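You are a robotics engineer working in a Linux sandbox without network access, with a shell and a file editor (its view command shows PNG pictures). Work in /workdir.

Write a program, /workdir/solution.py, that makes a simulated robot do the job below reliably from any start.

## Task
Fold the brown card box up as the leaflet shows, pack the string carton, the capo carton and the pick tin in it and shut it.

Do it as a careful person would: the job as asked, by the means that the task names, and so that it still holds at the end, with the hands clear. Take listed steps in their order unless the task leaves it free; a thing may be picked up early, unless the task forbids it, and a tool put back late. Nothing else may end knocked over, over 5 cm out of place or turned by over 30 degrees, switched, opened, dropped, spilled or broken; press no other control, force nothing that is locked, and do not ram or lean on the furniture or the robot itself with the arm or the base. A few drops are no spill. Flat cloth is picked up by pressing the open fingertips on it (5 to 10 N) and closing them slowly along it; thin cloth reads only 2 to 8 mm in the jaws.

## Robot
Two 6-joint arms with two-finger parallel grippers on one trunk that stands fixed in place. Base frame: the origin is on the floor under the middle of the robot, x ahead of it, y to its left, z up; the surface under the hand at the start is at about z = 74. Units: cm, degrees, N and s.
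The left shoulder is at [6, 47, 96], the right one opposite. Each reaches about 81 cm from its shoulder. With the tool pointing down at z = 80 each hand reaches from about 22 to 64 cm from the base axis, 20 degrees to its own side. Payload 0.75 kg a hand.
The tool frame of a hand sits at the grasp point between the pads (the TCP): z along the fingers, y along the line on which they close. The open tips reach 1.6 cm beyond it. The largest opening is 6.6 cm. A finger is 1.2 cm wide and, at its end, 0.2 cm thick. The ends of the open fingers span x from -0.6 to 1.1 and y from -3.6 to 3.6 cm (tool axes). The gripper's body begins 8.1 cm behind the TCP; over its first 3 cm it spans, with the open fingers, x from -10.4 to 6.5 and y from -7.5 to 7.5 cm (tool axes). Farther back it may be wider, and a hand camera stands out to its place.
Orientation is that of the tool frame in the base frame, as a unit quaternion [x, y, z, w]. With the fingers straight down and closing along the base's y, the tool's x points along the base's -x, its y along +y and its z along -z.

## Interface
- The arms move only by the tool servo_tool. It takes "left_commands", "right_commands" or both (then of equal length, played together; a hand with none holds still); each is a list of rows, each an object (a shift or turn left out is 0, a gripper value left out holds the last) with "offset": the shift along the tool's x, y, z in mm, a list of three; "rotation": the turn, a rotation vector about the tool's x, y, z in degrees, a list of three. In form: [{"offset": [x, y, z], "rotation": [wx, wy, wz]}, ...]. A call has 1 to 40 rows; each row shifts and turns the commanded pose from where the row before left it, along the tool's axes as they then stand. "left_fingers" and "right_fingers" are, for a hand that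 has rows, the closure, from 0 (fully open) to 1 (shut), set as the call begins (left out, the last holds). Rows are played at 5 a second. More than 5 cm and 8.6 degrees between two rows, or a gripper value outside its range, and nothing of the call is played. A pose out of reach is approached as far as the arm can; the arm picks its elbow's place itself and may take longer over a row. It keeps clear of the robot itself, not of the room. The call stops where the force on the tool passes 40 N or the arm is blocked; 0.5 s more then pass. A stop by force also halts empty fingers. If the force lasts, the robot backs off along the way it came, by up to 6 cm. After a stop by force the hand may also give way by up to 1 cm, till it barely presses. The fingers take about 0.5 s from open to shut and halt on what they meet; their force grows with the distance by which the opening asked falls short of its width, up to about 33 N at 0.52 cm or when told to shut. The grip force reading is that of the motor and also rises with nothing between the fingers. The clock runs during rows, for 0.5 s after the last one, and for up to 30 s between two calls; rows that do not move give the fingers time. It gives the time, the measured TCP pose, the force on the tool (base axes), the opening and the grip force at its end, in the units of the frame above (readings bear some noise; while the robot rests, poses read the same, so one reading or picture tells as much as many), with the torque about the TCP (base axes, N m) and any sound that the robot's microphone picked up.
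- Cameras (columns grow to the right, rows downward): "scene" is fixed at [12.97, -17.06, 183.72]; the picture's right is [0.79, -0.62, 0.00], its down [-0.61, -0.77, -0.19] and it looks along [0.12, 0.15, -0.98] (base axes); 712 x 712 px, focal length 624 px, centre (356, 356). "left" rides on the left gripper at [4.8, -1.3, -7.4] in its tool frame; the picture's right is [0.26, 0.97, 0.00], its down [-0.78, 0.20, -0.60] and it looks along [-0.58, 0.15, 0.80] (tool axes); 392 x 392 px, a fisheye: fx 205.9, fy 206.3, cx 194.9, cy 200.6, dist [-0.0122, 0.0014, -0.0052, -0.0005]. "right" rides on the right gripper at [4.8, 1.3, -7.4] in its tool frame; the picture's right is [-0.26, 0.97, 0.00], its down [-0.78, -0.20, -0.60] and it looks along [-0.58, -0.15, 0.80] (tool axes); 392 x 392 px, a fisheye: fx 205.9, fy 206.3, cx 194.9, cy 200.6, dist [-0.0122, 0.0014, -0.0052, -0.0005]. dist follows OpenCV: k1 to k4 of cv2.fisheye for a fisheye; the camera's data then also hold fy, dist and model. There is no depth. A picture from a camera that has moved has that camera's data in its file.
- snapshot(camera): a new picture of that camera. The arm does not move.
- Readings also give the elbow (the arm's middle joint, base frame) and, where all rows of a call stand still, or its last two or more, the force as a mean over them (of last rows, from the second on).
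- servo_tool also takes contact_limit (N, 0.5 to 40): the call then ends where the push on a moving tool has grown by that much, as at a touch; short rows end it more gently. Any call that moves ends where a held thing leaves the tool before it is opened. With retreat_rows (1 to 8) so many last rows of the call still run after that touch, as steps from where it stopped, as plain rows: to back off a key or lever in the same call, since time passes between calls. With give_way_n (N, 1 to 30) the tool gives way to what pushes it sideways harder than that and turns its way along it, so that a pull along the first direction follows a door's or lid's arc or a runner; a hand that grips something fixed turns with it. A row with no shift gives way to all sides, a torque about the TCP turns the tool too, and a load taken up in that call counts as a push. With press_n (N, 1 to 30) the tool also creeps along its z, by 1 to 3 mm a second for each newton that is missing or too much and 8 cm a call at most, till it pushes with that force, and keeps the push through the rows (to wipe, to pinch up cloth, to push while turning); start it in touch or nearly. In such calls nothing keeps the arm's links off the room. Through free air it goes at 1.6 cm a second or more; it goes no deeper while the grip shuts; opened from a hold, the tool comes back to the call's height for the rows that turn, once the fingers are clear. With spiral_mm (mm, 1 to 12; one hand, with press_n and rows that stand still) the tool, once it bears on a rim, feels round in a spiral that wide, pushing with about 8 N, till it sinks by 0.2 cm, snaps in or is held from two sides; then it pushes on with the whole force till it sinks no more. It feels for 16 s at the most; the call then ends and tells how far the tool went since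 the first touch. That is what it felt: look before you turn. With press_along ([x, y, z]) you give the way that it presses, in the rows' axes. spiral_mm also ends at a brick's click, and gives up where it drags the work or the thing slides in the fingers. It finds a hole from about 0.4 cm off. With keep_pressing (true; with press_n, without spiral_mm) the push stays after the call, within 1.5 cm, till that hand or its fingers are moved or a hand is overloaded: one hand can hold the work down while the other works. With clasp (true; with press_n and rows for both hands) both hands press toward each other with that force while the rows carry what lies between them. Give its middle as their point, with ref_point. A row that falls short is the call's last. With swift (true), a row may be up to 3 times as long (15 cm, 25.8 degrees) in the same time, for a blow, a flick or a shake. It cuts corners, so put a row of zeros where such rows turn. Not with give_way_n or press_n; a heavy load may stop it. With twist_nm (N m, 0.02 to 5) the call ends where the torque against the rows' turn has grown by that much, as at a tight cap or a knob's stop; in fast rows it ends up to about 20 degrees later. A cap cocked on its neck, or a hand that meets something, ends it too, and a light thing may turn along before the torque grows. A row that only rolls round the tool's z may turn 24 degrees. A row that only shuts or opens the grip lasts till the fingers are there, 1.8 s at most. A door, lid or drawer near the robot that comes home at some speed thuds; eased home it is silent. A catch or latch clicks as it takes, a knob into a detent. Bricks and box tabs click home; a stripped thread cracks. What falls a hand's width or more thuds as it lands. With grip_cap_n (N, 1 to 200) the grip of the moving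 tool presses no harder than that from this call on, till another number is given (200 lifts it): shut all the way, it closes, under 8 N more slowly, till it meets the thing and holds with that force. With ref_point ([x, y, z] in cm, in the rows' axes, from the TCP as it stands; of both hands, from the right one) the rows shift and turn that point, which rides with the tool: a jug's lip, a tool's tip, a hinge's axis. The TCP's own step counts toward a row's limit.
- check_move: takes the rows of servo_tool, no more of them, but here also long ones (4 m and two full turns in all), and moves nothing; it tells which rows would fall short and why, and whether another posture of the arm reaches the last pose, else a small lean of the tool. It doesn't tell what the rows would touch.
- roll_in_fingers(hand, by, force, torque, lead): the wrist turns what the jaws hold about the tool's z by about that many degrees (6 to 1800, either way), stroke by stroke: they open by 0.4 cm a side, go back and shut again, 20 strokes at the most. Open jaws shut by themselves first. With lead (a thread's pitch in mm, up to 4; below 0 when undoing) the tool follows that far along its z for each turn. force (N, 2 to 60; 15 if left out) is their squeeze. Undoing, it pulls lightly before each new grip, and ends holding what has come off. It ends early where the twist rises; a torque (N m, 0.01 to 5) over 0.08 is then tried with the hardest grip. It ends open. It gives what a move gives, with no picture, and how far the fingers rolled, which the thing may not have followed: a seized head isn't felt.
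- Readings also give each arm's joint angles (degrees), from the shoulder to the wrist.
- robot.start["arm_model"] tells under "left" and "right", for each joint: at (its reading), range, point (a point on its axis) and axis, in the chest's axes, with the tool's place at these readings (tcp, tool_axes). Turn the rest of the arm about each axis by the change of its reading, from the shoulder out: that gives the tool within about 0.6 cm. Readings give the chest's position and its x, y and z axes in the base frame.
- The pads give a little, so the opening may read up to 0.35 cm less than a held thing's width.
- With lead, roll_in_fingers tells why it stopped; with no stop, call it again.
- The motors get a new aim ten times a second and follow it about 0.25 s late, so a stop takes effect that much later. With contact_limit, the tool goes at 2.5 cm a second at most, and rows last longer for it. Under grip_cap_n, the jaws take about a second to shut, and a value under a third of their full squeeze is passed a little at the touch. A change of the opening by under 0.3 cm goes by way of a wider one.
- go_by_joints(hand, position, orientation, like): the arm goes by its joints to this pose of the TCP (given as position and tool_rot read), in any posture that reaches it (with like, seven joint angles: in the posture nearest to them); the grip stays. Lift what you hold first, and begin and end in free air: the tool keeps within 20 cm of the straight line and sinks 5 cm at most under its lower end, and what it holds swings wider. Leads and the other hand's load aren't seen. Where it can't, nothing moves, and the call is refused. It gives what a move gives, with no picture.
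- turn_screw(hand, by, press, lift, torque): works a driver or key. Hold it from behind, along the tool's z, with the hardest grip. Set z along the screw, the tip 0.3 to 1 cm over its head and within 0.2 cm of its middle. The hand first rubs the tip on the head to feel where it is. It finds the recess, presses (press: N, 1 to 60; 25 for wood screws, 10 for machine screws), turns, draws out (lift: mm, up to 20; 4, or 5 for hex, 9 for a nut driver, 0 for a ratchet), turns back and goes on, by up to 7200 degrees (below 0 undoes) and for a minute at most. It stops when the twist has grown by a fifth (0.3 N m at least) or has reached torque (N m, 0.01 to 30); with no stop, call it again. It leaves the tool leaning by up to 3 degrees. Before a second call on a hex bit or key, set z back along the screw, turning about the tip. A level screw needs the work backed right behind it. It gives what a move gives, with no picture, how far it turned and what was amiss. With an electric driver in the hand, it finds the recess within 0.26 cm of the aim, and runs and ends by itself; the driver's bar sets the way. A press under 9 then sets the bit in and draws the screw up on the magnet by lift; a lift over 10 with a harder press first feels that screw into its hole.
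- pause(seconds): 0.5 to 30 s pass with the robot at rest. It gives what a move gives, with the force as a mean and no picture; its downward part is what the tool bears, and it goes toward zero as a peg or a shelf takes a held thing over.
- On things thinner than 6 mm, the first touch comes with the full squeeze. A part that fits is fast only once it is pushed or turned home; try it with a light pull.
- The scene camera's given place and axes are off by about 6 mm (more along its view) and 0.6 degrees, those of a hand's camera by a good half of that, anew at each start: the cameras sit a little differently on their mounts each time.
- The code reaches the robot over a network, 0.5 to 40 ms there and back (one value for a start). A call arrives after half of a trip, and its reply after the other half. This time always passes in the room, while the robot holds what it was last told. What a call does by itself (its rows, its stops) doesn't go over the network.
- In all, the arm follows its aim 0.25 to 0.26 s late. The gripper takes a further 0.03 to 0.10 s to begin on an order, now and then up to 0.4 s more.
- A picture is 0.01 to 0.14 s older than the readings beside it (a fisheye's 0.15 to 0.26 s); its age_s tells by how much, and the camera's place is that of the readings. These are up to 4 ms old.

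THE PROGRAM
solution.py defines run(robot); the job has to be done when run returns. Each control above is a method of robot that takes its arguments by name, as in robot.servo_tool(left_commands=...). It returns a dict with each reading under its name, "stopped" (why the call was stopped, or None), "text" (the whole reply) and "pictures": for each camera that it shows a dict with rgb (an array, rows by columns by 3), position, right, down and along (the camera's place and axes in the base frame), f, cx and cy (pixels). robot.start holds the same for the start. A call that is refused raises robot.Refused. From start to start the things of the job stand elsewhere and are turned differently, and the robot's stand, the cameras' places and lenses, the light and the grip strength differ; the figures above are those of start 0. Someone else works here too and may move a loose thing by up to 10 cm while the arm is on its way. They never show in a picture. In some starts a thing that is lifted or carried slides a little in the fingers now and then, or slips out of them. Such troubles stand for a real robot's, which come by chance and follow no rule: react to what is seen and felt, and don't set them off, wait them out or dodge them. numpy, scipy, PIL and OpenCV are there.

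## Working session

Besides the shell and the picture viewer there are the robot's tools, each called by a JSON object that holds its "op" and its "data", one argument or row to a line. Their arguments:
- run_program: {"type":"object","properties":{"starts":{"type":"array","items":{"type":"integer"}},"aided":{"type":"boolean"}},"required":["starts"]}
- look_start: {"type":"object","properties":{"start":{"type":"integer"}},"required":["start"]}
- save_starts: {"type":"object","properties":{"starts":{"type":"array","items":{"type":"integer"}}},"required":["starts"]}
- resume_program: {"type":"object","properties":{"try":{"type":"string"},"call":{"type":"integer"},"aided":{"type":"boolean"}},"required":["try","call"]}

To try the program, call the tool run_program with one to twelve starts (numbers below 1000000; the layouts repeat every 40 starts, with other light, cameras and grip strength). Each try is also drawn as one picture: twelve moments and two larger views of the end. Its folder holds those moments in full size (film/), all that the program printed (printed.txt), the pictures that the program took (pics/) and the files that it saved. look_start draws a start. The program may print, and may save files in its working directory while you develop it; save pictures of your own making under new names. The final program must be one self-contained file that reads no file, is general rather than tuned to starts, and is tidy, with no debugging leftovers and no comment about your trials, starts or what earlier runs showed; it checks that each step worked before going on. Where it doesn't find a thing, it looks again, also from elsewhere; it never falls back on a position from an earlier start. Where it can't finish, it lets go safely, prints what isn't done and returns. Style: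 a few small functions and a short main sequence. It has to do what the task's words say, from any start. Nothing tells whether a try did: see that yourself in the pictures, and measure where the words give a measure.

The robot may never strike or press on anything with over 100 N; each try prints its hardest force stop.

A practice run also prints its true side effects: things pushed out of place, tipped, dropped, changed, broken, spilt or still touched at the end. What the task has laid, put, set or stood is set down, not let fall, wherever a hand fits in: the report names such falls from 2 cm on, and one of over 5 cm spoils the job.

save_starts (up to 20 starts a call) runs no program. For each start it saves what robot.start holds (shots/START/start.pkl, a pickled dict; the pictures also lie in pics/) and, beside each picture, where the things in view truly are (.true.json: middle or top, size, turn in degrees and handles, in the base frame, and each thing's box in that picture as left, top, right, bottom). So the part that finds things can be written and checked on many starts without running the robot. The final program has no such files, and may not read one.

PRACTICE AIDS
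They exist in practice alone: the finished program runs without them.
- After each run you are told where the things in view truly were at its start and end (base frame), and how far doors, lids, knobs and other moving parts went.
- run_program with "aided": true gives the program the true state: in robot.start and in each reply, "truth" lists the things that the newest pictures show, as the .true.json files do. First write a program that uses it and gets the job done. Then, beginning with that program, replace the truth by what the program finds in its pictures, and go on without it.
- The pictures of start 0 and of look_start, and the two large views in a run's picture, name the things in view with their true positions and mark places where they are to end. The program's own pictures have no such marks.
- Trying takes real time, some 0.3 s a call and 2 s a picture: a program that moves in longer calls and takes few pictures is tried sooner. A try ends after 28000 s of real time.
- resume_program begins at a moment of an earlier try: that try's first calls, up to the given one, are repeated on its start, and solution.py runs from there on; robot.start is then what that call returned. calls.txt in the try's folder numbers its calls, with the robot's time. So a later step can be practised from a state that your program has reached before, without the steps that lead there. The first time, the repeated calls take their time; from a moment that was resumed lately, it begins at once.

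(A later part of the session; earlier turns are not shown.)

```bash
cd /workdir && for d in runs/095_*; do echo -n "$d: "; awk '$4=="go_by_joints" && $1>45 {printf "%s ", $1}' $d/calls.txt; echo; done; echo; for s in 182 184; do python3 - <<E
import glob
d=glob.glob('runs/095_start$s')[0]
L=[l.split() for l in open(d+'/calls.txt')]
calls=[int(l[0]) for l in L if l[3]=='snapshot']
fs=[f for f in sorted(glob.glob(d+'/pics/*.png'),key=lambda f:int(f.split('/')[-1].split('_')[0])) if '/000_' not in f]
print($s,[(c,f.split('_')[-1][0]) for c,f in zip(calls,fs) if 'scene' in f])
E
done; awk '{print NF}' runs/095_start182/calls.txt | sort | uniq -c
```

```text
runs/095_start178: 74 76 354 356 396 397 498 545 
runs/095_start180: 134 135 422 458 524 526 
runs/095_start181: 68 70 
runs/095_start182: 68 70 225 227 253 255 282 284 311 313 340 342 369 371 398 400 
runs/095_start183: 541 543 
runs/095_start184: 346 347 
runs/095_start186: 65 67 160 161 435 436 
runs/095_start187: 321 322 
runs/095_start188: 165 166 217 219 
runs/095_start189: 207 208 235 237 368 370 420 421 506 581 583 

182 [(3, 's'), (38, 's'), (49, 's'), (71, 's'), (77, 's'), (101, 's'), (104, 's'), (109, 's'), (112, 's'), (117, 's'), (135, 's'), (147, 's'), (150, 's'), (153, 's'), (158, 's'), (161, 's'), (166, 's'), (183, 's'), (195, 's'), (198, 's'), (205, 's'), (228, 's'), (234, 's'), (256, 's'), (262, 's'), (285, 's'), (291, 's'), (314, 's'), (320, 's'), (343, 's'), (349, 's'), (372, 's'), (378, 's'), (401, 's'), (407, 's'), (421, 's'), (434, 's'), (440, 's'), (453, 's'), (468, 's'), (471, 's'), (490, 's'), (496, 's'), (519, 's'), (535, 's'), (538, 's'), (553, 's'), (567, 's'), (584, 's'), (595, 's'), (598, 's'), (601, 's'), (606, 's'), (609, 's'), (612, 's'), (617, 's'), (635, 's'), (646, 's'), (649, 's'), (652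, 's'), (670, 's'), (682, 's'), (685, 's'), (689, 's'), (697, 's'), (706, 's'), (716, 's'), (724, 's'), (733, 's'), (743, 's'), (747, 's'), (751, 's'), (754, 's'), (760, 's'), (771, 's'), (780, 's'), (783, 's'), (791, 's'), (812, 's')]
184 [(3, 's'), (38, 's'), (51, 's'), (55, 's'), (57, 's'), (60, 's'), (65, 's'), (69, 's'), (74, 's'), (77, 's'), (82, 's'), (98, 's'), (114, 's'), (133, 's'), (145, 's'), (148, 's'), (151, 's'), (156, 's'), (159, 's'), (164, 's'), (178, 's'), (197, 's'), (209, 's'), (212, 's'), (218, 's'), (230, 's'), (245, 's'), (251, 's'), (265, 's'), (280, 's'), (283, 's'), (301, 's'), (307, 's'), (331, 's'), (348, 's'), (351, 's'), (368, 's'), (379, 's'), (382, 's'), (385, 's'), (390, 's'), (393, 's'), (396, 's'), (401, 's'), (417, 's'), (427, 's'), (430, 's'), (433, 's'), (450, 's'), (462, 's'), (465, 's'), (474, 's'), (482, 's'), (498, 's'), (506, 's'), (515, 's'), (524, 's'), (528, 's'), (532, 's'), (535, 's'), (540, 's'), (549, 's'), (558, 's'), (561, 's'), (569, 's'), (590, 's')]
    813 4
```

View /workdir/runs/095_start182/film.png

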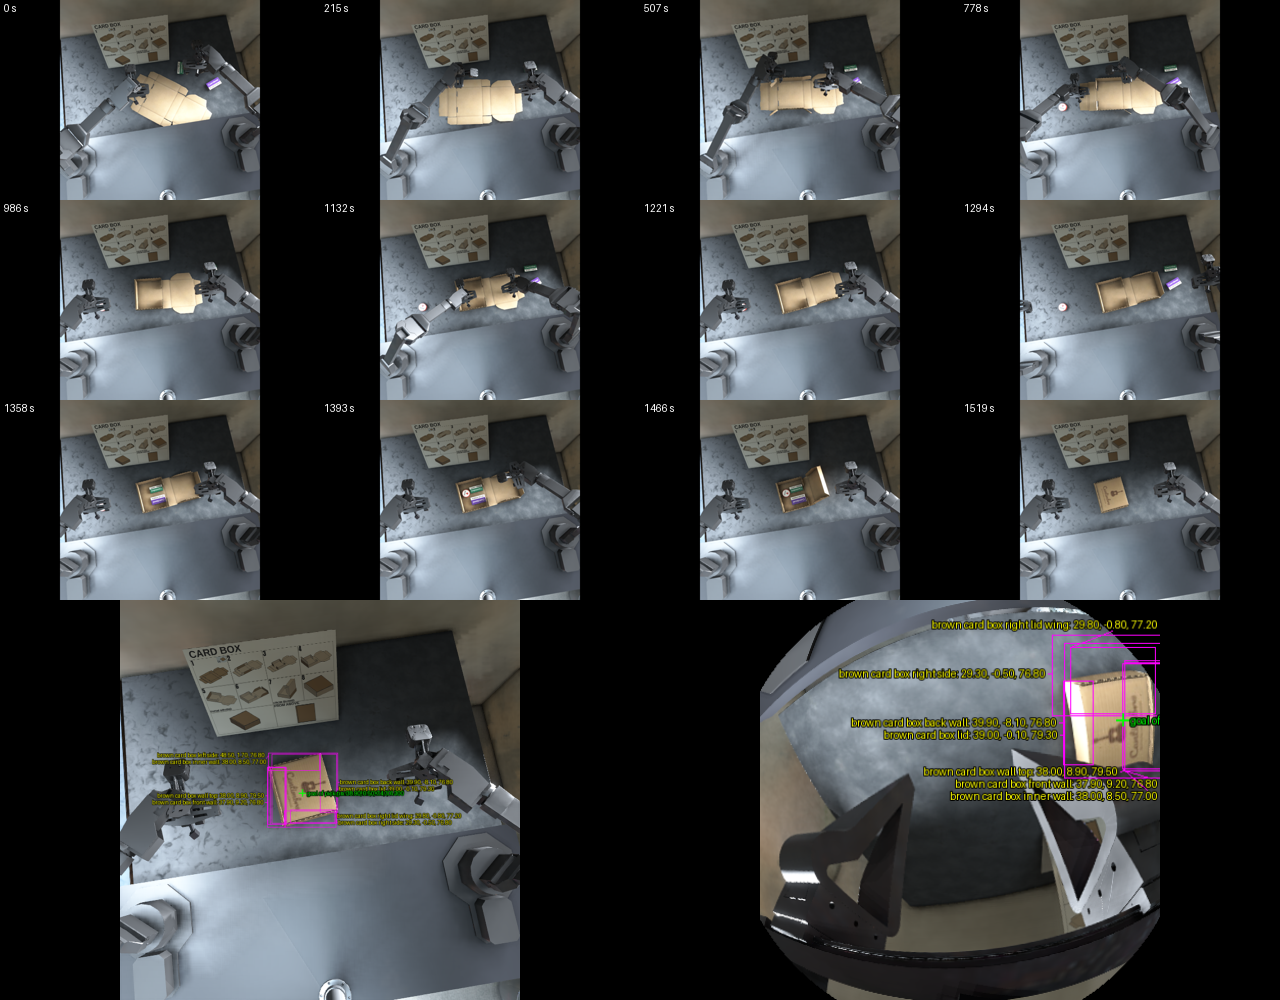

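```bash
cd /workdir && sed -n 195,262p runs/095_start182/calls.txt | awk '{printf "%s:%s:%s  ", $1,$2,substr($4,1,4)}'; echo; grep -n "^def \|^class " src/c_job.py; cat > seq.py <<'E'
import sys,glob,cv2,numpy as np
run,a,b=sys.argv[1],int(sys.argv[2]),int(sys.argv[3])
d=glob.glob(f'runs/*_start{run}')[-1]
calls=[int(l.split()[0]) for l in open(d+'/calls.txt') if 'snapshot' in l]
fs=[f for f in sorted(glob.glob(d+'/pics/*.png'),key=lambda f:int(f.split('/')[-1].split('_')[0])) if '/000_' not in f]
ims=[]
for c,f in zip(calls,fs):
    if a<=c<=b:
        im=cv2.imread(f)
        if 'scene' in f: im=im[180:520,100:440]
        im=cv2.resize(im,(400,400));cv2.putText(im,f'{run} {c}',(3,14),0,0.5,(0,255,255),2);ims.append(im)
while len(ims)%4: ims.append(np.zeros_like(ims[0]))
cv2.imwrite('v/a.png',np.vstack([np.hstack(ims[i:i+4]) for i in range(0,len(ims),4)]))
E
python3 seq.py 182 195 292
```

```text
195:373.4:snap  196:373.4:snap  197:378.8:serv  198:378.9:snap  199:378.9:snap  200:383.2:serv  201:384.1:serv  202:385.5:serv  203:386.6:serv  204:391.6:serv  205:391.6:snap  206:391.6:snap  207:393.4:serv  208:395.0:serv  209:395.9:serv  210:396.8:serv  211:397.9:serv  212:401.6:serv  213:406.0:serv  214:407.4:serv  215:408.3:serv  216:410.0:serv  217:411.1:serv  218:412.5:serv  219:414.0:serv  220:415.3:serv  221:416.5:serv  222:417.6:serv  223:418.7:serv  224:421.9:serv  225:422.6:go_b  226:425.1:serv  227:425.9:go_b  228:425.9:snap  229:425.9:snap  230:430.1:serv  231:431.4:serv  232:432.6:serv  233:437.5:serv  234:437.5:snap  235:437.6:snap  236:441.2:serv  237:442.7:serv  238:443.6:serv  239:444.6:serv  240:448.3:serv  241:450.7:serv  242:452.0:serv  243:452.9:serv  244:454.6:serv  245:455.9:serv  246:457.3:serv  247:458.8:serv  248:460.1:serv  249:461.3:serv  250:462.5:serv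  251:463.6:serv  252:466.8:serv  253:467.6:go_b  254:470.1:serv  255:470.8:go_b  256:470.8:snap  257:470.9:snap  258:474.5:serv  259:475.9:serv  260:477.0:serv  261:480.5:serv  262:480.5:snap  
8:class Job(Rig):
36:def fit_box(box, pictures, hinges):
46:def locate_box(box, pictures, hinges):
61:def look(job, arm, states=({},)):
83:def confirm(job, arm, states=({},)):
90:def span(arm, point):
94:def strain(arm, point):
99:def easiest(arm, poses, rows):
110:def find_blank(job):
122:def gather_views(job, arm):
134:def gather_touches(job, arm):
146:def solve_arms(box, pose, views, touches):
163:def aim_scene_camera(job, picture):
173:def calibrate(job):
191:def drag(job, paths, force):
199:def slide_box(job, goal):
216:def shift_box(job, station):
230:def nearer(job, item):
234:def upstanding(box):
239:def room(points, obstacles):
246:def lies_on(box, stretch, point):
251:def shows_in_tray(job, item, arm):
255:def sight(job, item):
271:def study(job, item):
281:def find(job, item):
297:def roomy_place(job, arm, item):
309:def hold_front_wall(job):
313:def leave_front_wall(job):
319:def tug(job, item):
351:def grasp(arm, item):
360:def jaws_fit(box, arm, item, half=4.2):
365:def handy(box, arm, item):
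369:def pick(job, arm, item):
384:def held(arm, item):
388:def put(job, arm, item, T, height):
403:def carrying(job, arm, item):
414:def clearance(job, points):
423:def free_place(job, arm, item):
432:def set_aside(job, arm, item, height):
439:def make_room(job):
449:def berth(job, arm, item):
456:def pack(job, item):
473:def crease(box, name):
480:def stance(arm, H, u, h, roll=0, finger=0, tilt=0):
486:def hold(job, arm, spot, lean, force=18, facing=(1, 0)):
494:def pinch_rim(job, arm, name, step):
507:def roll_up(job, arm, name, width, step):
525:def prise(job, arm, name):
544:def push_over(job, arm, name, angle, tilt):
572:def fold_up(job, name):
595:def gauge(job, arm, name):
603:def ear_grip(box, name, angle, above=0):
611:def turn_ear(job, arm, name):
635:def fold_ears(job, end):
649:def astride(job, arm, u, h, lean, finger=0, push=(0, 0)):
655:def on_arc(job, arm, radius, angle, lean, finger=0, force=2):
660:def scoop_front(job, arm):
668:def crease_inner_wall(job, arm):
693:def is_creased(box):
697:def look_at_front(job, bends):
703:def roll_over_ears(job, arm):
717:def draw_down(job, arm):
723:def press_tabs_home(job, arm):
746:def front_locked(job):
750:def close_front(job):
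788:def mend_lid(job):
798:def lid_stands(box):
802:def lift_by_wing(job, arm):
816:def raise_lid(job):
839:def tuck_flap(job):
863:def press_lid(job):
876:def look_at_lid(job):
885:def shut_lid(job):
902:def back_off(job):
919:def attempt(job, step, *args):
929:def plan(job):
936:def run(robot):
```

View /workdir/v/a.png

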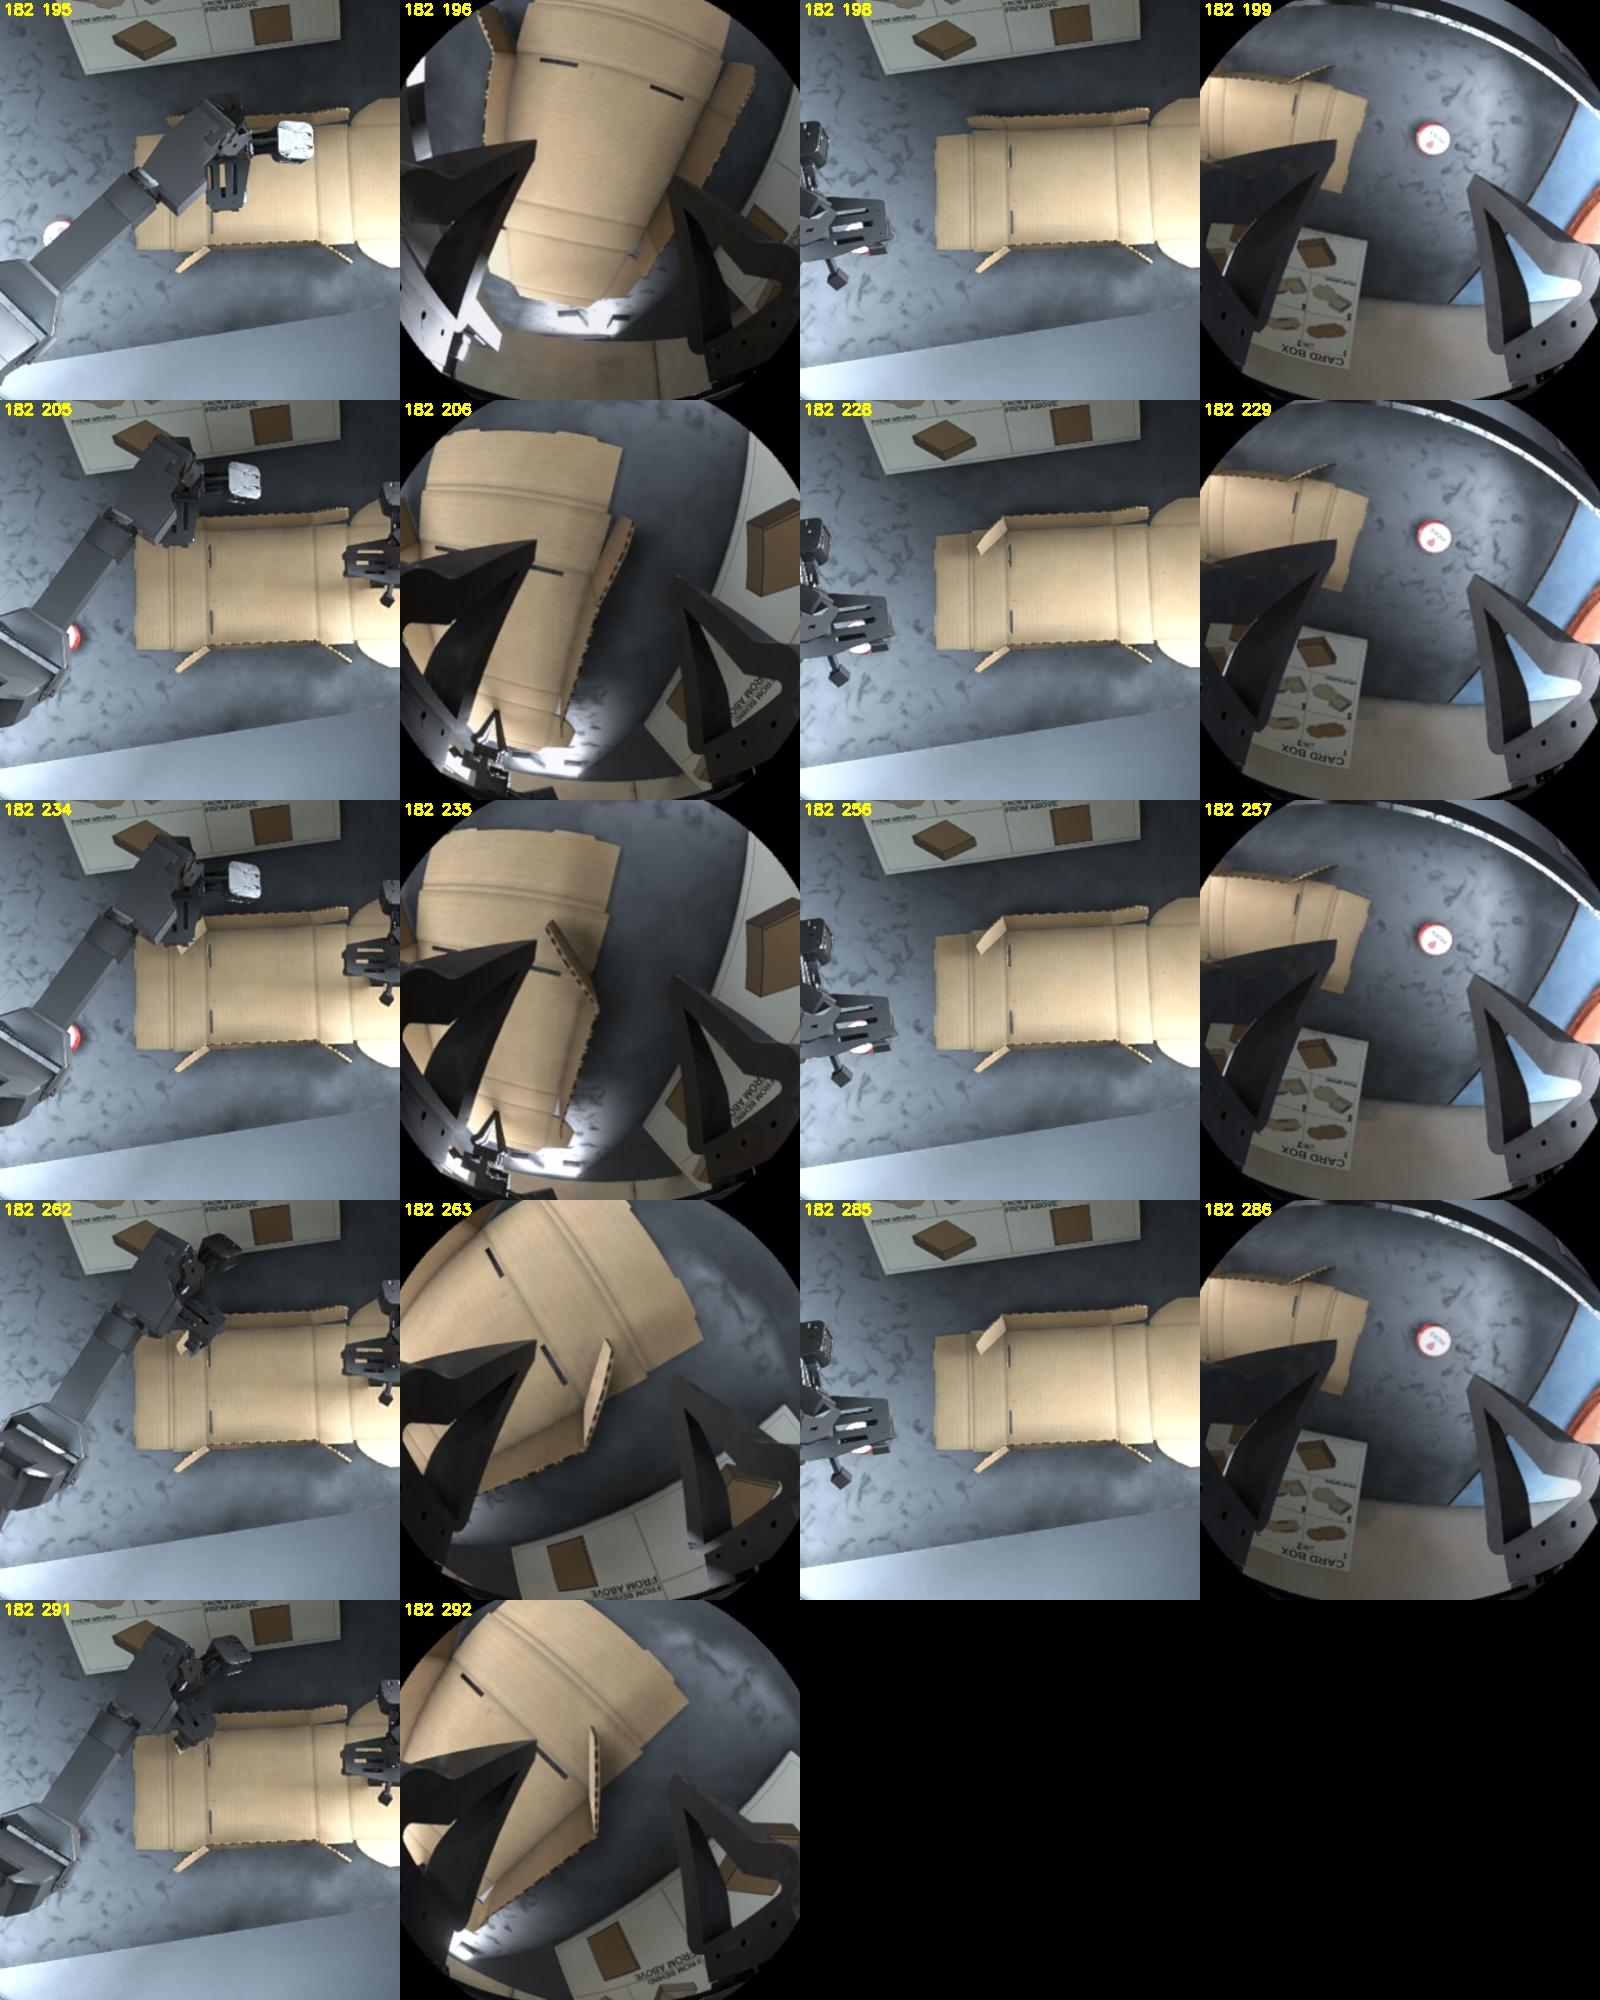

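```bash
cd /workdir && sed -n 8,35p src/c_job.py; sed -n 484,493p src/c_job.py; sed -n 593,648p src/c_job.py; sed -n 900,960p src/c_job.py; grep -n "def \|^class " src/a_kin.py
```

```text
class Job(Rig):
    """The rig and what it knows of the things. lead is the arm at the box's front, rear the one at its lid."""

    def __init__(self, robot):
        super().__init__(robot)
        self.box, self.goods = Thing(blank_panels(), CARD, brown), goods()
        self.lead, self.rear = self.arms

    def station(self, name):
        x, y, yaw = STATIONS[name]
        return frame(np.diag([1, SIGN[self.lead.side], 1])) @ frame(rz(yaw), (x, y, TABLE + CARD / 2))

    def other(self, arm):
        return self.rear if arm is self.lead else self.lead

    def at(self, x, y, z, lean=0, facing=(1, 0), finger=0):
        """A pose in the box's frame; the hand leans toward the lid."""
        return hand(self.box.pose, (x, y, z), facing, (0, lean), (0, finger))

    def withdraw(self, **options):
        away = {arm: arm.home for arm in self.arms if not near(arm.aim, arm.home, 1, 3)}
        if away:
            self.travel(away, pace=4, **options)
        for arm in self.arms:
            if arm.guessed:
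                self.swing(arm, arm.home)




def hold(job, arm, spot, lean, force=18, facing=(1, 0)):
    """Pins the card down with shut fingertips."""
    T = job.at(*spot, lean, facing)
    job.travel({arm: shifted(T, UP)}, jaws={arm: 0})
    job.settle(arm, 0.25)
    job.press({arm: T}, force)




def gauge(job, arm, name):
    """Measures a panel's angle from above the panel that it hangs on."""
    job.rise(job.other(arm))
    row = -4 if arm is job.lead else 26
    job.travel({arm: job.at(0, row, 12, 0, (0, np.sign(row))), job.other(arm): job.other(arm).home}, wait=0.2)
    look(job, arm, [{name: a} for a in range(0, 112, 4)])


def ear_grip(box, name, angle, above=0):
    """The grip on an ear. As it points inward its side is leaned out, which lifts its tip clear of the floor's slots."""
    side, point, _, outline = box.parts[name]
    (s, e), turned, splay = np.sign(outline[0]), max(0, angle), min(0, angle + 20) / 14
    ear = box.frames(**{name: turned, side: 89 - 7 * cs(turned)[1]})[name]
    return hand(ear @ frame(np.array([[0, 0, s], [e, 0, 0], [0, 1, 0]]), (*point, 0)), (4.3, splay, 3.2 + above), (-s, 0), (-8, 0))


def turn_ear(job, arm, name):
    """Grips an ear from above and turns it about its crease."""
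    def grips(*angles, above=0):
        return {arm: [ear_grip(box, name, angle, above) for angle in angles]}

    def card_held():
        expect(0.06 < arm.width < 0.6, f"the {name} isn't in the jaws")
    box = job.box
    job.travel({arm: ear_grip(box, name, box.angles[name], 5)}, jaws={arm: 2 * JAW}, wait=0.2)
    confirm(job, arm, [{name: a} for a in range(-50, 76, 5)])
    seen, start = box.angles[name], max(0, box.angles[name])
    job.move(grips(seen, above=5))
    job.move(grips(seen, start), pace=1.5)
    job.settle(arm)
    job.grip(arm, 0, 20)
    card_held()
    job.move(grips(*np.linspace(start, 152 if "front" in name else 156, 11)), pace=1.5, wait=6)
    card_held()
    job.move(grips(135, 120, 105, 90), pace=1.5)
    job.grip(arm, 2.5, wait=0.4)
    job.rise(arm, by=5)
    box.angles[name] = 88


def fold_ears(job, end):
    """Turns both ears at one end of the box inward."""
    shift_box(job, "middle")
    if end == "front":
        arm, spot, lean = job.lead, (0, 17.5, CARD / 2), 12
    else:
        arm, spot, lean = job.rear, (0, -17, CARD / 2), -12
    hold(job, job.other(arm), spot, lean, 12)
    for name in (f"far {end} ear", f"near {end} ear"):
        if job.box.angles[name] < 80:
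            turn_ear(job, arm, name)
    job.rise(job.other(arm))


# ---------------------------------------------------------------- the whole job

def back_off(job):
    """Opens the jaws and draws both hands out the way their fingers point."""
    for arm in job.arms:
        with suppress(Snag):
            job.release(arm, 2 * JAW if arm.width > 0.1 else 0)
        for _ in range(5):
            if apply(arm.pose, TIP)[2] < TABLE + 9:
                arm.stay()
                with suppress(Snag):
                    job.move({arm: [shifted(arm.aim, 2 * (UP - arm.aim[:3, 2]))]}, pace=1.5)
    for arm in job.arms:
        with suppress(Snag):
            job.travel({arm: arm.home})
        with suppress(job.robot.Refused):
            job.swing(arm, arm.home)


def attempt(job, step, *args):
    for _ in range(8):
        try:
            return step(job, *args)
        except (Snag, job.robot.Refused) as snag:
            trouble = snag
            back_off(job)
    raise Unfinished(trouble)


def plan(job):
    return [(calibrate,), (make_room,),
            (fold_up, "far side"), (fold_up, "near side"), (fold_ears, "front"), (fold_ears, "back"), (close_front,),
            (fold_up, "far wing"), (fold_up, "near wing"), (fold_up, "flap"),
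            *((pack, item) for item in job.goods), (mend_lid,), (raise_lid,), (shut_lid,)]


def run(robot):
    job = Job(robot)
    try:
        for step in plan(job):
            attempt(job, *step)
    except Unfinished as trouble:
        print(f"The box isn't packed and shut: {trouble}.")
19:class Snag(Exception):
23:class Slip(Snag):
27:class Unfinished(Exception):
31:def expect(condition, otherwise):
38:def cs(angle):
42:def turn(vector):
46:def rotvec(R):
50:def ry(angle):
54:def rz(angle):
58:def heading(v):
62:def unit(v):
66:def dot(a, b):
70:def frame(R=np.eye(3), origin=(0, 0, 0)):
76:def apply(T, points):
80:def shifted(T, v):
84:def nudge(v):
88:def gap(A, B):
92:def near(A, B, distance, angle):
96:def slid(T, v):
101:def slide(A, B):
113:def shoulder(side):
117:def forward(side, q):
125:def inverse(side, T):
137:def jacobian(side, q):
142:def load(side, q):
148:def attitude(side, T):
155:def between(side, A, B, u):
160:def hand(B, point, facing=(1, 0), lean=(0, 0), finger=(0, 0)):
168:def read_pose(reading, side):
172:def camera_pose(cam):
177:class Arm:
180:    def __init__(self, side, reading):
186:    def read(self, reading):
191:    def pose(self):
194:    def true_pose(self, q):
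197:    def joints_for(self, T):
200:    def own(self, x, y, z, facing=180, lean=(0, 0)):
205:    def home(self):
208:    def restart(self):
213:    def guess_command(self):
217:    def stay(self):
220:    def step(self, aim, push):
234:class Rig:
237:    def __init__(self, robot):
242:    def take(self, reading):
247:    def picture(self, arm=None):
254:    def play(self, rows, **options):
269:    def resume(self, stopped):
277:    def move(self, paths, pace=3.0, wait=0.0, jaws=None, **options):
292:    def grip(self, arm, width, force=20, wait=1.0):
295:    def release(self, arm, width=2 * JAW):
300:    def travel(self, goals, height=8, **options):
302:        def over(T):
305:        def drawn_in(arm, T):
309:        def way(arm, A, B):
313:    def swing(self, arm, aim):
322:    def settle(self, arm, within=0.12):
330:    def press(self, goals, force):
336:    def rise(self, *arms, by=2):
```

```bash
cd /workdir && cat build.py; wc -l src/z_dev.py; cut -c1-200 src/z_dev.py
```

```text
# build.py final | build.py dev [last=N] [snags=N] [from=RUN:MARK] [x=extra.py]
import sys,glob,pickle
o=dict(a.split('=') for a in sys.argv[2:])
s=''.join(open('src/'+f).read() for f in ('a_kin.py','b_see.py','c_job.py'))
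if sys.argv[1]=='dev':
    s+=open('src/z_dev.py').read();st='None'
    if 'from' in o:
        r,m=o['from'].split(':');d=glob.glob(f'runs/{r}*')[0];b=open(f'{d}/mark{m}.pkl','rb').read();st=f'pickle.loads({b!r})';print(d,'call',pickle.loads(b)['n'])
    s+=f"\nSTATE={st}\nLAST={o.get('last',99)}\nFIRST={o.get('first')}\nMAX_SNAGS={o.get('snags',6)}\n"
    if 'x' in o: s+=open(o['x']).read()
open('solution.py','w').write(s);compile(s,'solution.py','exec')
120 src/z_dev.py


# ================= development harness =================
import pickle, sys, time, traceback
np.set_printoptions(precision=2, suppress=True, linewidth=220)
def log(*a, f='log.txt'):
    with open(f, 'a') as h: print(*a, file=h)
def brief(*a): log(*a); log(*a, f='brief.txt')
NAMES = {'right side':'near side','left side':'far side','right front ear':'near front ear','left front ear':'far front ear','right back ear':'near back ear','left back ear':'far back ear','front wall
def abbr(k): return ''.join(w[0] for w in k.split()) if ' ' in k else k
class Spy:
    def __init__(s, robot):
        s.robot, s.n, s.Refused, s.start, s.ang, s.things, s.last, s.box, s.t = robot, 0, robot.Refused, robot.start, {}, {}, {}, None, 0
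        s.note(robot.start)
    def note(s, r):
        s.r = r; s.t = r.get('t', s.t)
        for t in r.get('truth', []):
            s.things[t['name']] = t
            if t['name'] == 'brown card box': s.box = (*t['centre'][:2], t['yaw'] % 360, t['tilt'])
        for t in r.get('truth', []):
            k = NAMES.get(t['name'][15:])
            if k and s.box:
                if not 90 < s.box[2] < 270: k = k.replace('near', 'X').replace('far', 'near').replace('X', 'far')
                s.ang[k] = t['now']
    def __getattr__(s, name):
        def call(**k):
            s.n += 1
            try: r = getattr(s.robot, name)(**k)
            except s.Refused as e: brief('  ! refused', s.n, name, str(e)[:200]); raise
            s.note(r)
            for l in r['text'].split('\n'):
                if any(w in l for w in ('stopped', 'reach', 'sound', 'hear', 'click', 'clear', 'left the')): brief('  !', s.n, l[:200])
            return r
        return call
    def news(s):
        d = {abbr(k): round(v) for k, v in s.ang.items() if abs(v - s.last.get(k, 0)) > 1}
        s.last.update({k: v for k, v in s.ang.items() if abbr(k) in d})
        o = ' '.join(f'{k}={v}' for k, v in d.items())
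        if s.box and s.box != s.last.get('box'): o += ' box(%.1f,%.1f,%.0f,%.0f)' % s.box; s.last['box'] = s.box
        for k in ('string carton', 'capo carton', 'pick tin', 'leaflet'):
            t = s.things.get(k)
            if t and np.linalg.norm(np.array(t['centre']) - s.last.get(k, 0)) > (0.09 if k == 'leaflet' else 0.3):
                s.last[k] = np.array(t['centre']); o += f" {k[:4]}{s.last[k]}y{t['yaw']:.0f}" + (f"t{t['tilt']:.0f}" if t.get('tilt') else '')
        return o
def caller():
    fs = [f for f in traceback.extract_stack()[:-2] if f.name not in ('play', 'move', 'travel', 'grip', '<lambda>', 'logged_look', 'confirm')]
    return f'{fs[-1].name}:{fs[-1].lineno}'
_play = Rig.play
def play(job, rows, **o):
    try: _play(job, rows, **o)
    finally:
        S = job.robot; B = job.box.pose; out = f'{S.n} {caller()} '
        for a in rows:
            T = np.linalg.inv(B) @ a.pose
            tips = [apply(T, TIP + [0, e * a.width / 2, 0]) for e in ((1, -1) if a.width > 1 else (0,))]
            out += f"{a.side[0].upper()}{''.join(map(str, tips))} e{B[:3,:3].T @ (a.pose - a.aim)[:3,3]} F{(B[:3,:3].T @ S.r[a.side + '_wrist_force']).round().astype(int)} w{a.width:.2f}/{a.squeeze:.0
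        log(out.replace('  ', ' ').replace('[ ', '[').replace(' ]', ']'), S.news())
Rig.play = play
_picture = Rig.picture
def picture(job, arm=None):
    p = _picture(job, arm)
    if not hasattr(p, 'n'): p.n = job.robot.n; p.name = arm.side if arm else 'scene'; POSES[p.n] = (p.name, p.pose, job.box.pose, dict(job.box.angles), dict(job.robot.ang)); pickle.dump(POSES, open('p
    return p
POSES = {}
Rig.picture = picture
_look, _locate_box, _locate = look, locate_box, Item.locate
def locate_box(box, pictures, hinges):
    box.count = _locate_box(box, pictures, hinges); return box.count
def logged_look(job, arm, states=({},)):
    before = job.box.pose; t0 = time.process_time()
    try: _look(job, arm, states)
    finally:
        S, B = job.robot, job.box.pose
        err = np.array([B[0,3]-S.box[0], B[1,3]-S.box[1], (heading(B[:,1])-90-S.box[2]+180)%360-180]) if S.box else ''
        (brief if states[0] else log)(f'{S.n} LOOK {caller()} n={job.box.count} moved{slide(before, B)} err{err}', *(f'{abbr(k)} {job.box.angles[k]:.1f}/{S.ang.get(k, -1):.1f}' for k in states[0]), f'
look = logged_look
def locate(item, picture, *e):
    ok = _locate(item, picture, *e); t = SPY[0].things.get(item.name)
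    log(f'{picture.n} locate {item.name} {picture.name} {ok}', *((item.place, round(heading(item.pose[:,0])), 'err', item.place[:2] - t['centre'][:2] if t else '', round((heading(item.pose[:,0]) - t['
    return ok
Item.locate = locate
_back_off = back_off
def back_off(job):
    e = sys.exc_info(); brief('  SNAG', job.robot.n, repr(e[1])[:150], [f'{f.name}:{f.lineno}' for f in traceback.extract_tb(e[2])[1:4]])
    job.snags += 1
    if job.snags > MAX_SNAGS: raise Unfinished('dev: too many snags')
    _back_off(job)
SPY = []
def run(robot):
    if STATE: robot.start['pictures'] = {k: dict(position=[0,0,0], right=[1,0,0], down=[0,1,0], along=[0,0,1]) for k in (*SIGN, 'scene')}
    S = Spy(robot); SPY.append(S); job = Job(S); job.snags = 0; first = 0
    if STATE:
        for a, d in zip(job.arms, STATE['arms']): a.__dict__.update(d); a.read(robot.start)
        job.box.pose, job.box.angles, job.scene_pose, first, S.n, S.box = STATE['pose'], STATE['angles'], STATE['scene'], STATE['next'], STATE['n'], S.box or STATE['box']
        S.ang = {**STATE['ang'], **S.ang}
        for it, p in zip(job.goods, STATE['goods']): it.pose = p
        job.lead, job.rear = job.arms if STATE['lead'] == 'left' else job.arms[::-1]
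        if FIRST is not None: first = FIRST; job.box.angles.update({k: v for k, v in S.ang.items() if abs(v - job.box.angles[k]) > 8})
    t0 = time.time()
    try:
        for i, step in list(enumerate(plan(job)))[first:LAST + 1]:
            log(f'--- {i}', step[0].__name__, *[getattr(a, 'name', a) for a in step[1:]])
            attempt(job, *step)
            pickle.dump(dict(arms=[a.__dict__ for a in job.arms], pose=job.box.pose, angles=job.box.angles, scene=job.scene_pose, next=i + 1, n=S.n, ang=S.ang, box=S.box, goods=[it.pose for it in job.
            brief(f'DONE {i}', step[0].__name__, *[getattr(a, 'name', a) for a in step[1:]], f'call {S.n} t{S.t:.0f} real{time.time()-t0:.0f}')
            if i == 0: brief(*(f'{a.offset} {a.shift}' for a in job.arms))
    except Unfinished as e:
        brief('UNFINISHED', e)
    S.snapshot(camera='scene')
    brief('END', ' '.join(f'{abbr(k)}={v:.0f}' for k, v in S.ang.items() if abs(v) > 0.5))
_study = Item.study
def logged_study(item, pictures):
    ok = _study(item, pictures); t = SPY[0].things.get(item.name)
    brief(f'{SPY[0].n} STUDY {item.name} {ok} {support(item, pictures):.0f} tilt {np.degrees(np.arccos(item.pose[2,2])):.0f}', *((t.get('tilt'), item.place - t['centre'], round((heading(item.pose[:,0]
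    return ok
Item.study = logged_study
JOBS = []
_init = Job.__init__
def init(job, robot): _init(job, robot); JOBS.append(job)
Job.__init__ = init
```

```bash
cd /workdir && sed -n 177,345p src/a_kin.py; python3 build.py dev last=4 snags=4
```

```text
class Arm:
    """Turns true poses and wanted pushes into rows, allowing for the joints' offsets, sag, friction and give."""

    def __init__(self, side, reading):
        self.side, self.offset, self.shift = side, np.zeros(6), np.zeros(3)
        self.mount = self.drawn_mount = np.linalg.inv(read_pose(reading, side)) @ camera_pose(reading["pictures"][side])
        self.read(reading)
        self.restart()

    def read(self, reading):
        self.joints = inverse(self.side, read_pose(reading, self.side))
        self.width, self.squeeze = reading[self.side + "_gripper_width"], reading[self.side + "_finger_force"]

    @property
    def pose(self):
        return self.true_pose(self.joints)

    def true_pose(self, q):
        return shifted(forward(self.side, q + self.offset), self.shift)

    def joints_for(self, T):
        return inverse(self.side, shifted(T, -self.shift)) - self.offset

    def own(self, x, y, z, facing=180, lean=(0, 0)):
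        """A pose given for the left arm, mirrored for the right."""
        return hand(frame(np.diag([1, SIGN[self.side], 1])), (x, y, z), cs(facing), lean)

    @property
    def home(self):
        return self.own(30, 27, 98)

    def restart(self):
        self.way, self.trim, self.push = np.zeros(6), np.zeros(6), np.zeros(3)
        self.lead = -SAG * load(self.side, self.joints)
        self.guess_command()

    def guess_command(self):
        self.command, self.guessed = forward(self.side, self.joints + self.lead), True
        self.stay()

    def stay(self):
        self.aim, self.goal = self.pose, self.joints

    def step(self, aim, push):
        q = self.joints_for(aim)
        self.way = np.clip(self.way + (q - self.goal) / 0.1, -1, 1)
        self.aim, self.goal, self.push = aim, q, push
        weight, J = load(self.side, q), jacobian(self.side, q)
        torque = 0.573 * J[:3].T @ push + J[3:].T @ np.cross(aim[:3, :3] @ TIP, push) / 100
        self.lead = (DRAG + DRAG_PER_LOAD * np.abs(weight)) * self.way - SAG * weight + GIVE * torque + self.trim
        D = np.linalg.inv(self.command) @ forward(self.side, q + self.lead)
        v = np.r_[rotvec(D[:3, :3]), D[:3, 3]]
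        v /= max(1, np.linalg.norm(v[:3]) / 8.4, np.linalg.norm(v[3:]) / 4.9)
        self.command = self.command @ nudge(v)
        return {"offset": list(10 * v[3:]), "rotation": list(v[:3])}


class Rig:
    """Both arms and the three cameras."""

    def __init__(self, robot):
        self.robot, self.heard, self.pictures = robot, "", {}
        self.arms = [Arm(side, robot.start) for side in SIGN]
        self.scene_pose = camera_pose(robot.start["pictures"]["scene"])

    def take(self, reading):
        self.heard, self.pictures = self.heard + reading["text"], {}
        for arm in self.arms:
            arm.read(reading)

    def picture(self, arm=None):
        name = arm.side if arm else "scene"
        if name not in self.pictures:
            cam = self.robot.snapshot(camera=name)["pictures"][name]
            self.pictures[name] = Picture(cam, arm.pose @ arm.mount if arm else self.scene_pose)
        return self.pictures[name]

    def play(self, rows, **options):
        fell_short = False
        for i in range(0, max(map(len, rows.values())), 40):
            reading = self.robot.servo_tool(**{arm.side + "_commands": r[i:i + 40] for arm, r in rows.items()}, **options)
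            self.take(reading)
            if reading["stopped"]:
                self.resume(rows)
                raise (Slip if "left the tool" in reading["stopped"] else Snag)(reading["stopped"])
            fell_short = fell_short or "out of reach" in reading["text"]
        if fell_short:
            close = all(near(arm.pose, arm.aim, 1, 4) for arm in rows)
            for arm in rows:
                arm.guess_command()
            expect(close, "a pose is out of reach")

    def resume(self, stopped):
        """A stop makes both arms stay where they are; one that was holding something down takes its push up again."""
        for arm in self.arms:
            aim, push = arm.aim, arm.push
            arm.restart()
            if arm not in stopped and push.any():
                self.move({arm: [(aim, push)]})

    def move(self, paths, pace=3.0, wait=0.0, jaws=None, **options):
        """Plays each arm's poses, or (pose, push) pairs, in step. pace: cm a row; wait: s; jaws: each arm's opening."""
        paths = {arm: [w if isinstance(w, tuple) else (w, np.zeros(3)) for w in path] for arm, path in paths.items()}
        rows = {arm: [] for arm in paths}
        for i in range(max(map(len, paths.values()))):
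            legs = {arm: (arm.aim, arm.push, *path[min(i, len(path) - 1)]) for arm, path in paths.items()}
            n = 1 + int(max(max(gap(A, B)[0] / pace, np.linalg.norm(G - F) / 4,
                                np.linalg.norm(attitude(arm.side, A) - attitude(arm.side, B)) / min(6.5, 5 * pace))
                            for arm, (A, F, B, G) in legs.items()))
            for arm, (A, F, B, G) in legs.items():
                rows[arm] += [arm.step(between(arm.side, A, B, j / n), F + (G - F) * j / n) for j in range(1, n + 1)]
        for arm, width in (jaws or {}).items():
            options[arm.side + "_fingers"] = float(np.clip(1 - width / (2 * JAW), 0, 1))
        self.play({arm: r + [{}] * round(5 * wait) for arm, r in rows.items()}, **options)

    def grip(self, arm, width, force=20, wait=1.0):
        self.move({arm: [(arm.aim, arm.push)]}, wait=wait, jaws={arm: width}, grip_cap_n=force)

    def release(self, arm, width=2 * JAW):
        arm.stay()
        self.move({arm: [arm.aim]}, wait=0.2)
        self.grip(arm, width, wait=0.6)

    def travel(self, goals, height=8, **options):
        """Goes to each arm's goal, keeping the fingertips so high over the table and the hand clear of the leaflet."""
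        def over(T):
            return shifted(T, max(0, TABLE + height + JAW * abs(T[2, 1]) - apply(T, TIP)[2]) * UP)

        def drawn_in(arm, T):
            out = (T[:3, 3] - shoulder(arm.side)) * [1, 1, 0]
            return shifted(T, min(0, FAR - T[0, 3]) * out / out[0])

        def way(arm, A, B):
            return [A, B] if near(A, B, 6, 20) else [A, drawn_in(arm, A), drawn_in(arm, B), B]
        self.move({arm: way(arm, over(arm.aim), over(T)) + [T] for arm, T in goals.items()}, **options)

    def swing(self, arm, aim):
        """Goes by the joints, after which the robot's commanded pose is known exactly."""
        q = arm.joints_for(aim)
        command = forward(arm.side, q - SAG * load(arm.side, q))
        self.take(self.robot.go_by_joints(hand=arm.side, position=list(command[:3, 3]),
                                          orientation=list(Rot.from_matrix(command[:3, :3]).as_quat())))
        arm.restart()
        arm.command, arm.aim, arm.goal, arm.guessed = command, aim, q, False

    def settle(self, arm, within=0.12):
        for _ in range(3):
            if near(arm.pose, arm.aim, within, 5 * within):
                break
            arm.trim = arm.trim + np.clip(0.8 * (arm.goal - arm.joints), -1, 1)
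            arm.goal = arm.joints
            self.play({arm: [arm.step(arm.aim, arm.push), {}]})

    def press(self, goals, force):
        self.move({arm: [(T, -3 * UP)] for arm, T in goals.items()}, pace=0.4, wait=0.2)
        for arm in goals:
            arm.stay()
        self.move({arm: [(arm.aim, -force * UP)] for arm in goals})

    def rise(self, *arms, by=2):
        for arm in arms:
            arm.stay()
        self.move({arm: [shifted(arm.aim, min(by, 2) * UP), shifted(arm.aim, by * UP)] for arm in arms}, pace=1.5)
```

{"op": "run_program", "data": {
  "starts": [182],
  "aided": true
}}

```text
start 182: the program ran to its end; ended at 438 s after 227 calls; force stops 1, the hardest at 40 N; side effects: none; picture: runs/096_start182/film.png
truly, at the start (base frame, cm): brown card box middle [36.0, -4.5, 74.1], turned 143.0 degrees; string carton middle [40.4, -41.7, 74.8], turned -69.0 degrees; brown card box inside top [35.9, -4.6, 74.3], turned 143.0 degrees; capo carton middle [54.6, -21.8, 74.8], turned 167.0 degrees; pick tin middle [36.2, 32.9, 74.8], turned -113.0 degrees; brown card box left back ear middle [39.1, -20.9, 74.1], turned to 0.0 degrees (shut 90.0, open 0.0); brown card box left side middle [45.8, -11.9, 74.1], turned to 0.0 degrees (shut 90.0, open 0.0); brown card box left lid wing middle [31.5, -29.2, 74.1], turned to 0.0 degrees (shut 90.0, open 0.0); brown card box right front ear middle [33.0, 11.9, 74.1], turned to -0.0 degrees (shut 90.0, open 0.0); brown card box front wall middle [42.8, 4.6, 74.1], turned to -0.0 degrees (shut 90.0, open 0.0); brown card box wall top middle [44.6, 7.0, 74.1], turned to -0.0 degrees (shut 90.0, open 0.0); brown card box back wall middle [29.2, -13.5, 74.1], turned to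 -0.0 degrees (shut 90.0, open 0.0); brown card box right side middle [26.2, 2.9, 74.1], turned to 0.0 degrees (shut 90.0, open 0.0); brown card box inner wall middle [46.4, 9.3, 74.1], turned to -0.0 degrees (shut 90.0, open 0.0); brown card box lid middle [22.7, -22.1, 74.1], turned to -0.0 degrees (shut 90.0, open 0.0); brown card box left front ear middle [52.6, -2.9, 74.1], turned to -0.0 degrees (shut 90.0, open 0.0)
truly, at the end (base frame, cm): brown card box middle [38.8, 1.0, 74.2], turned 175.0 degrees; string carton middle [40.4, -41.7, 74.8], turned -69.0 degrees; brown card box inside top [38.8, 0.8, 74.3], turned 175.0 degrees; capo carton middle [55.1, -41.7, 74.8], turned -91.0 degrees; pick tin middle [36.2, 32.9, 74.8], turned -113.0 degrees; brown card box lid middle [36.8, -21.1, 74.1], turned to 0.0 degrees (shut 90.0, open 0.0); brown card box right front ear middle [32.5, 9.9, 77.1], turned to 89.0 degrees (shut 90.0, open 0.0); brown card box back wall middle [37.8, -10.3, 74.2], turned to -0.0 degrees (shut 90.0, open 0.0); brown card box front wall middle [39.8, 12.3, 74.2], turned to 0.1 degrees (shut 90.0, open 0.0); brown card box right side middle [28.8, 1.9, 76.8], turned to 82.8 degrees (shut 90.0, open 0.0); brown card box left back ear middle [48.4, -11.1, 76.7], turned to -11.5 degrees (shut 90.0, open 0.0); brown card box left lid wing middle [48.0, -22.4, 74.2], turned to 0.3 degrees (shut 90.0, open 0.0); brown card box right lid wing middle [25.6, -20.4, 74.2], turned to 0.3 degrees (shut 90.0, open 0.0); brown card box wall top middle [40.1, 15.2, 74.2], turned to -0.0 degrees (shut 90.0, open 0.0); brown card box right back ear middle [26.3, -8.7, 76.6], turned to -33.8 degrees (shut 90.0, open 0.0); brown card box inner wall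 middle [40.3, 18.2, 74.2], turned to 0.1 degrees (shut 90.0, open 0.0)
truly, parts that move: brown card box left back ear turns from 90 (shut) to 0 (open) degrees: 0 at the start, -27.9 to 0.1 on the way, -11.5 at the end; brown card box left side turns from 90 (shut) to 0 (open) degrees: 0 at the start, 0 to 146.9 on the way, 81.6 at the end; brown card box left lid wing turns from 90 (shut) to 0 (open) degrees: 0 at the start, 0 to 0.4 on the way, 0.3 at the end; brown card box right front ear turns from 90 (shut) to 0 (open) degrees: -0 at the start, -63 to 151.6 on the way, 89 at the end; brown card box front wall turns from 90 (shut) to 0 (open) degrees: -0 at the start, -0 to 0.1 on the way, 0.1 at the end; brown card box wall top turns from 90 (shut) to 0 (open) degrees: -0 at the start, -0.1 to -0 on the way, -0 at the end; brown card box back wall turns from 90 (shut) to 0 (open) degrees: -0 at the start, -0.2 to 0.6 on the way, -0 at the end; brown card box right side turns from 90 (shut) to 0 (open) degrees: 0 at the start, 0 to 156.1 on the way, 82.8 at the end
```

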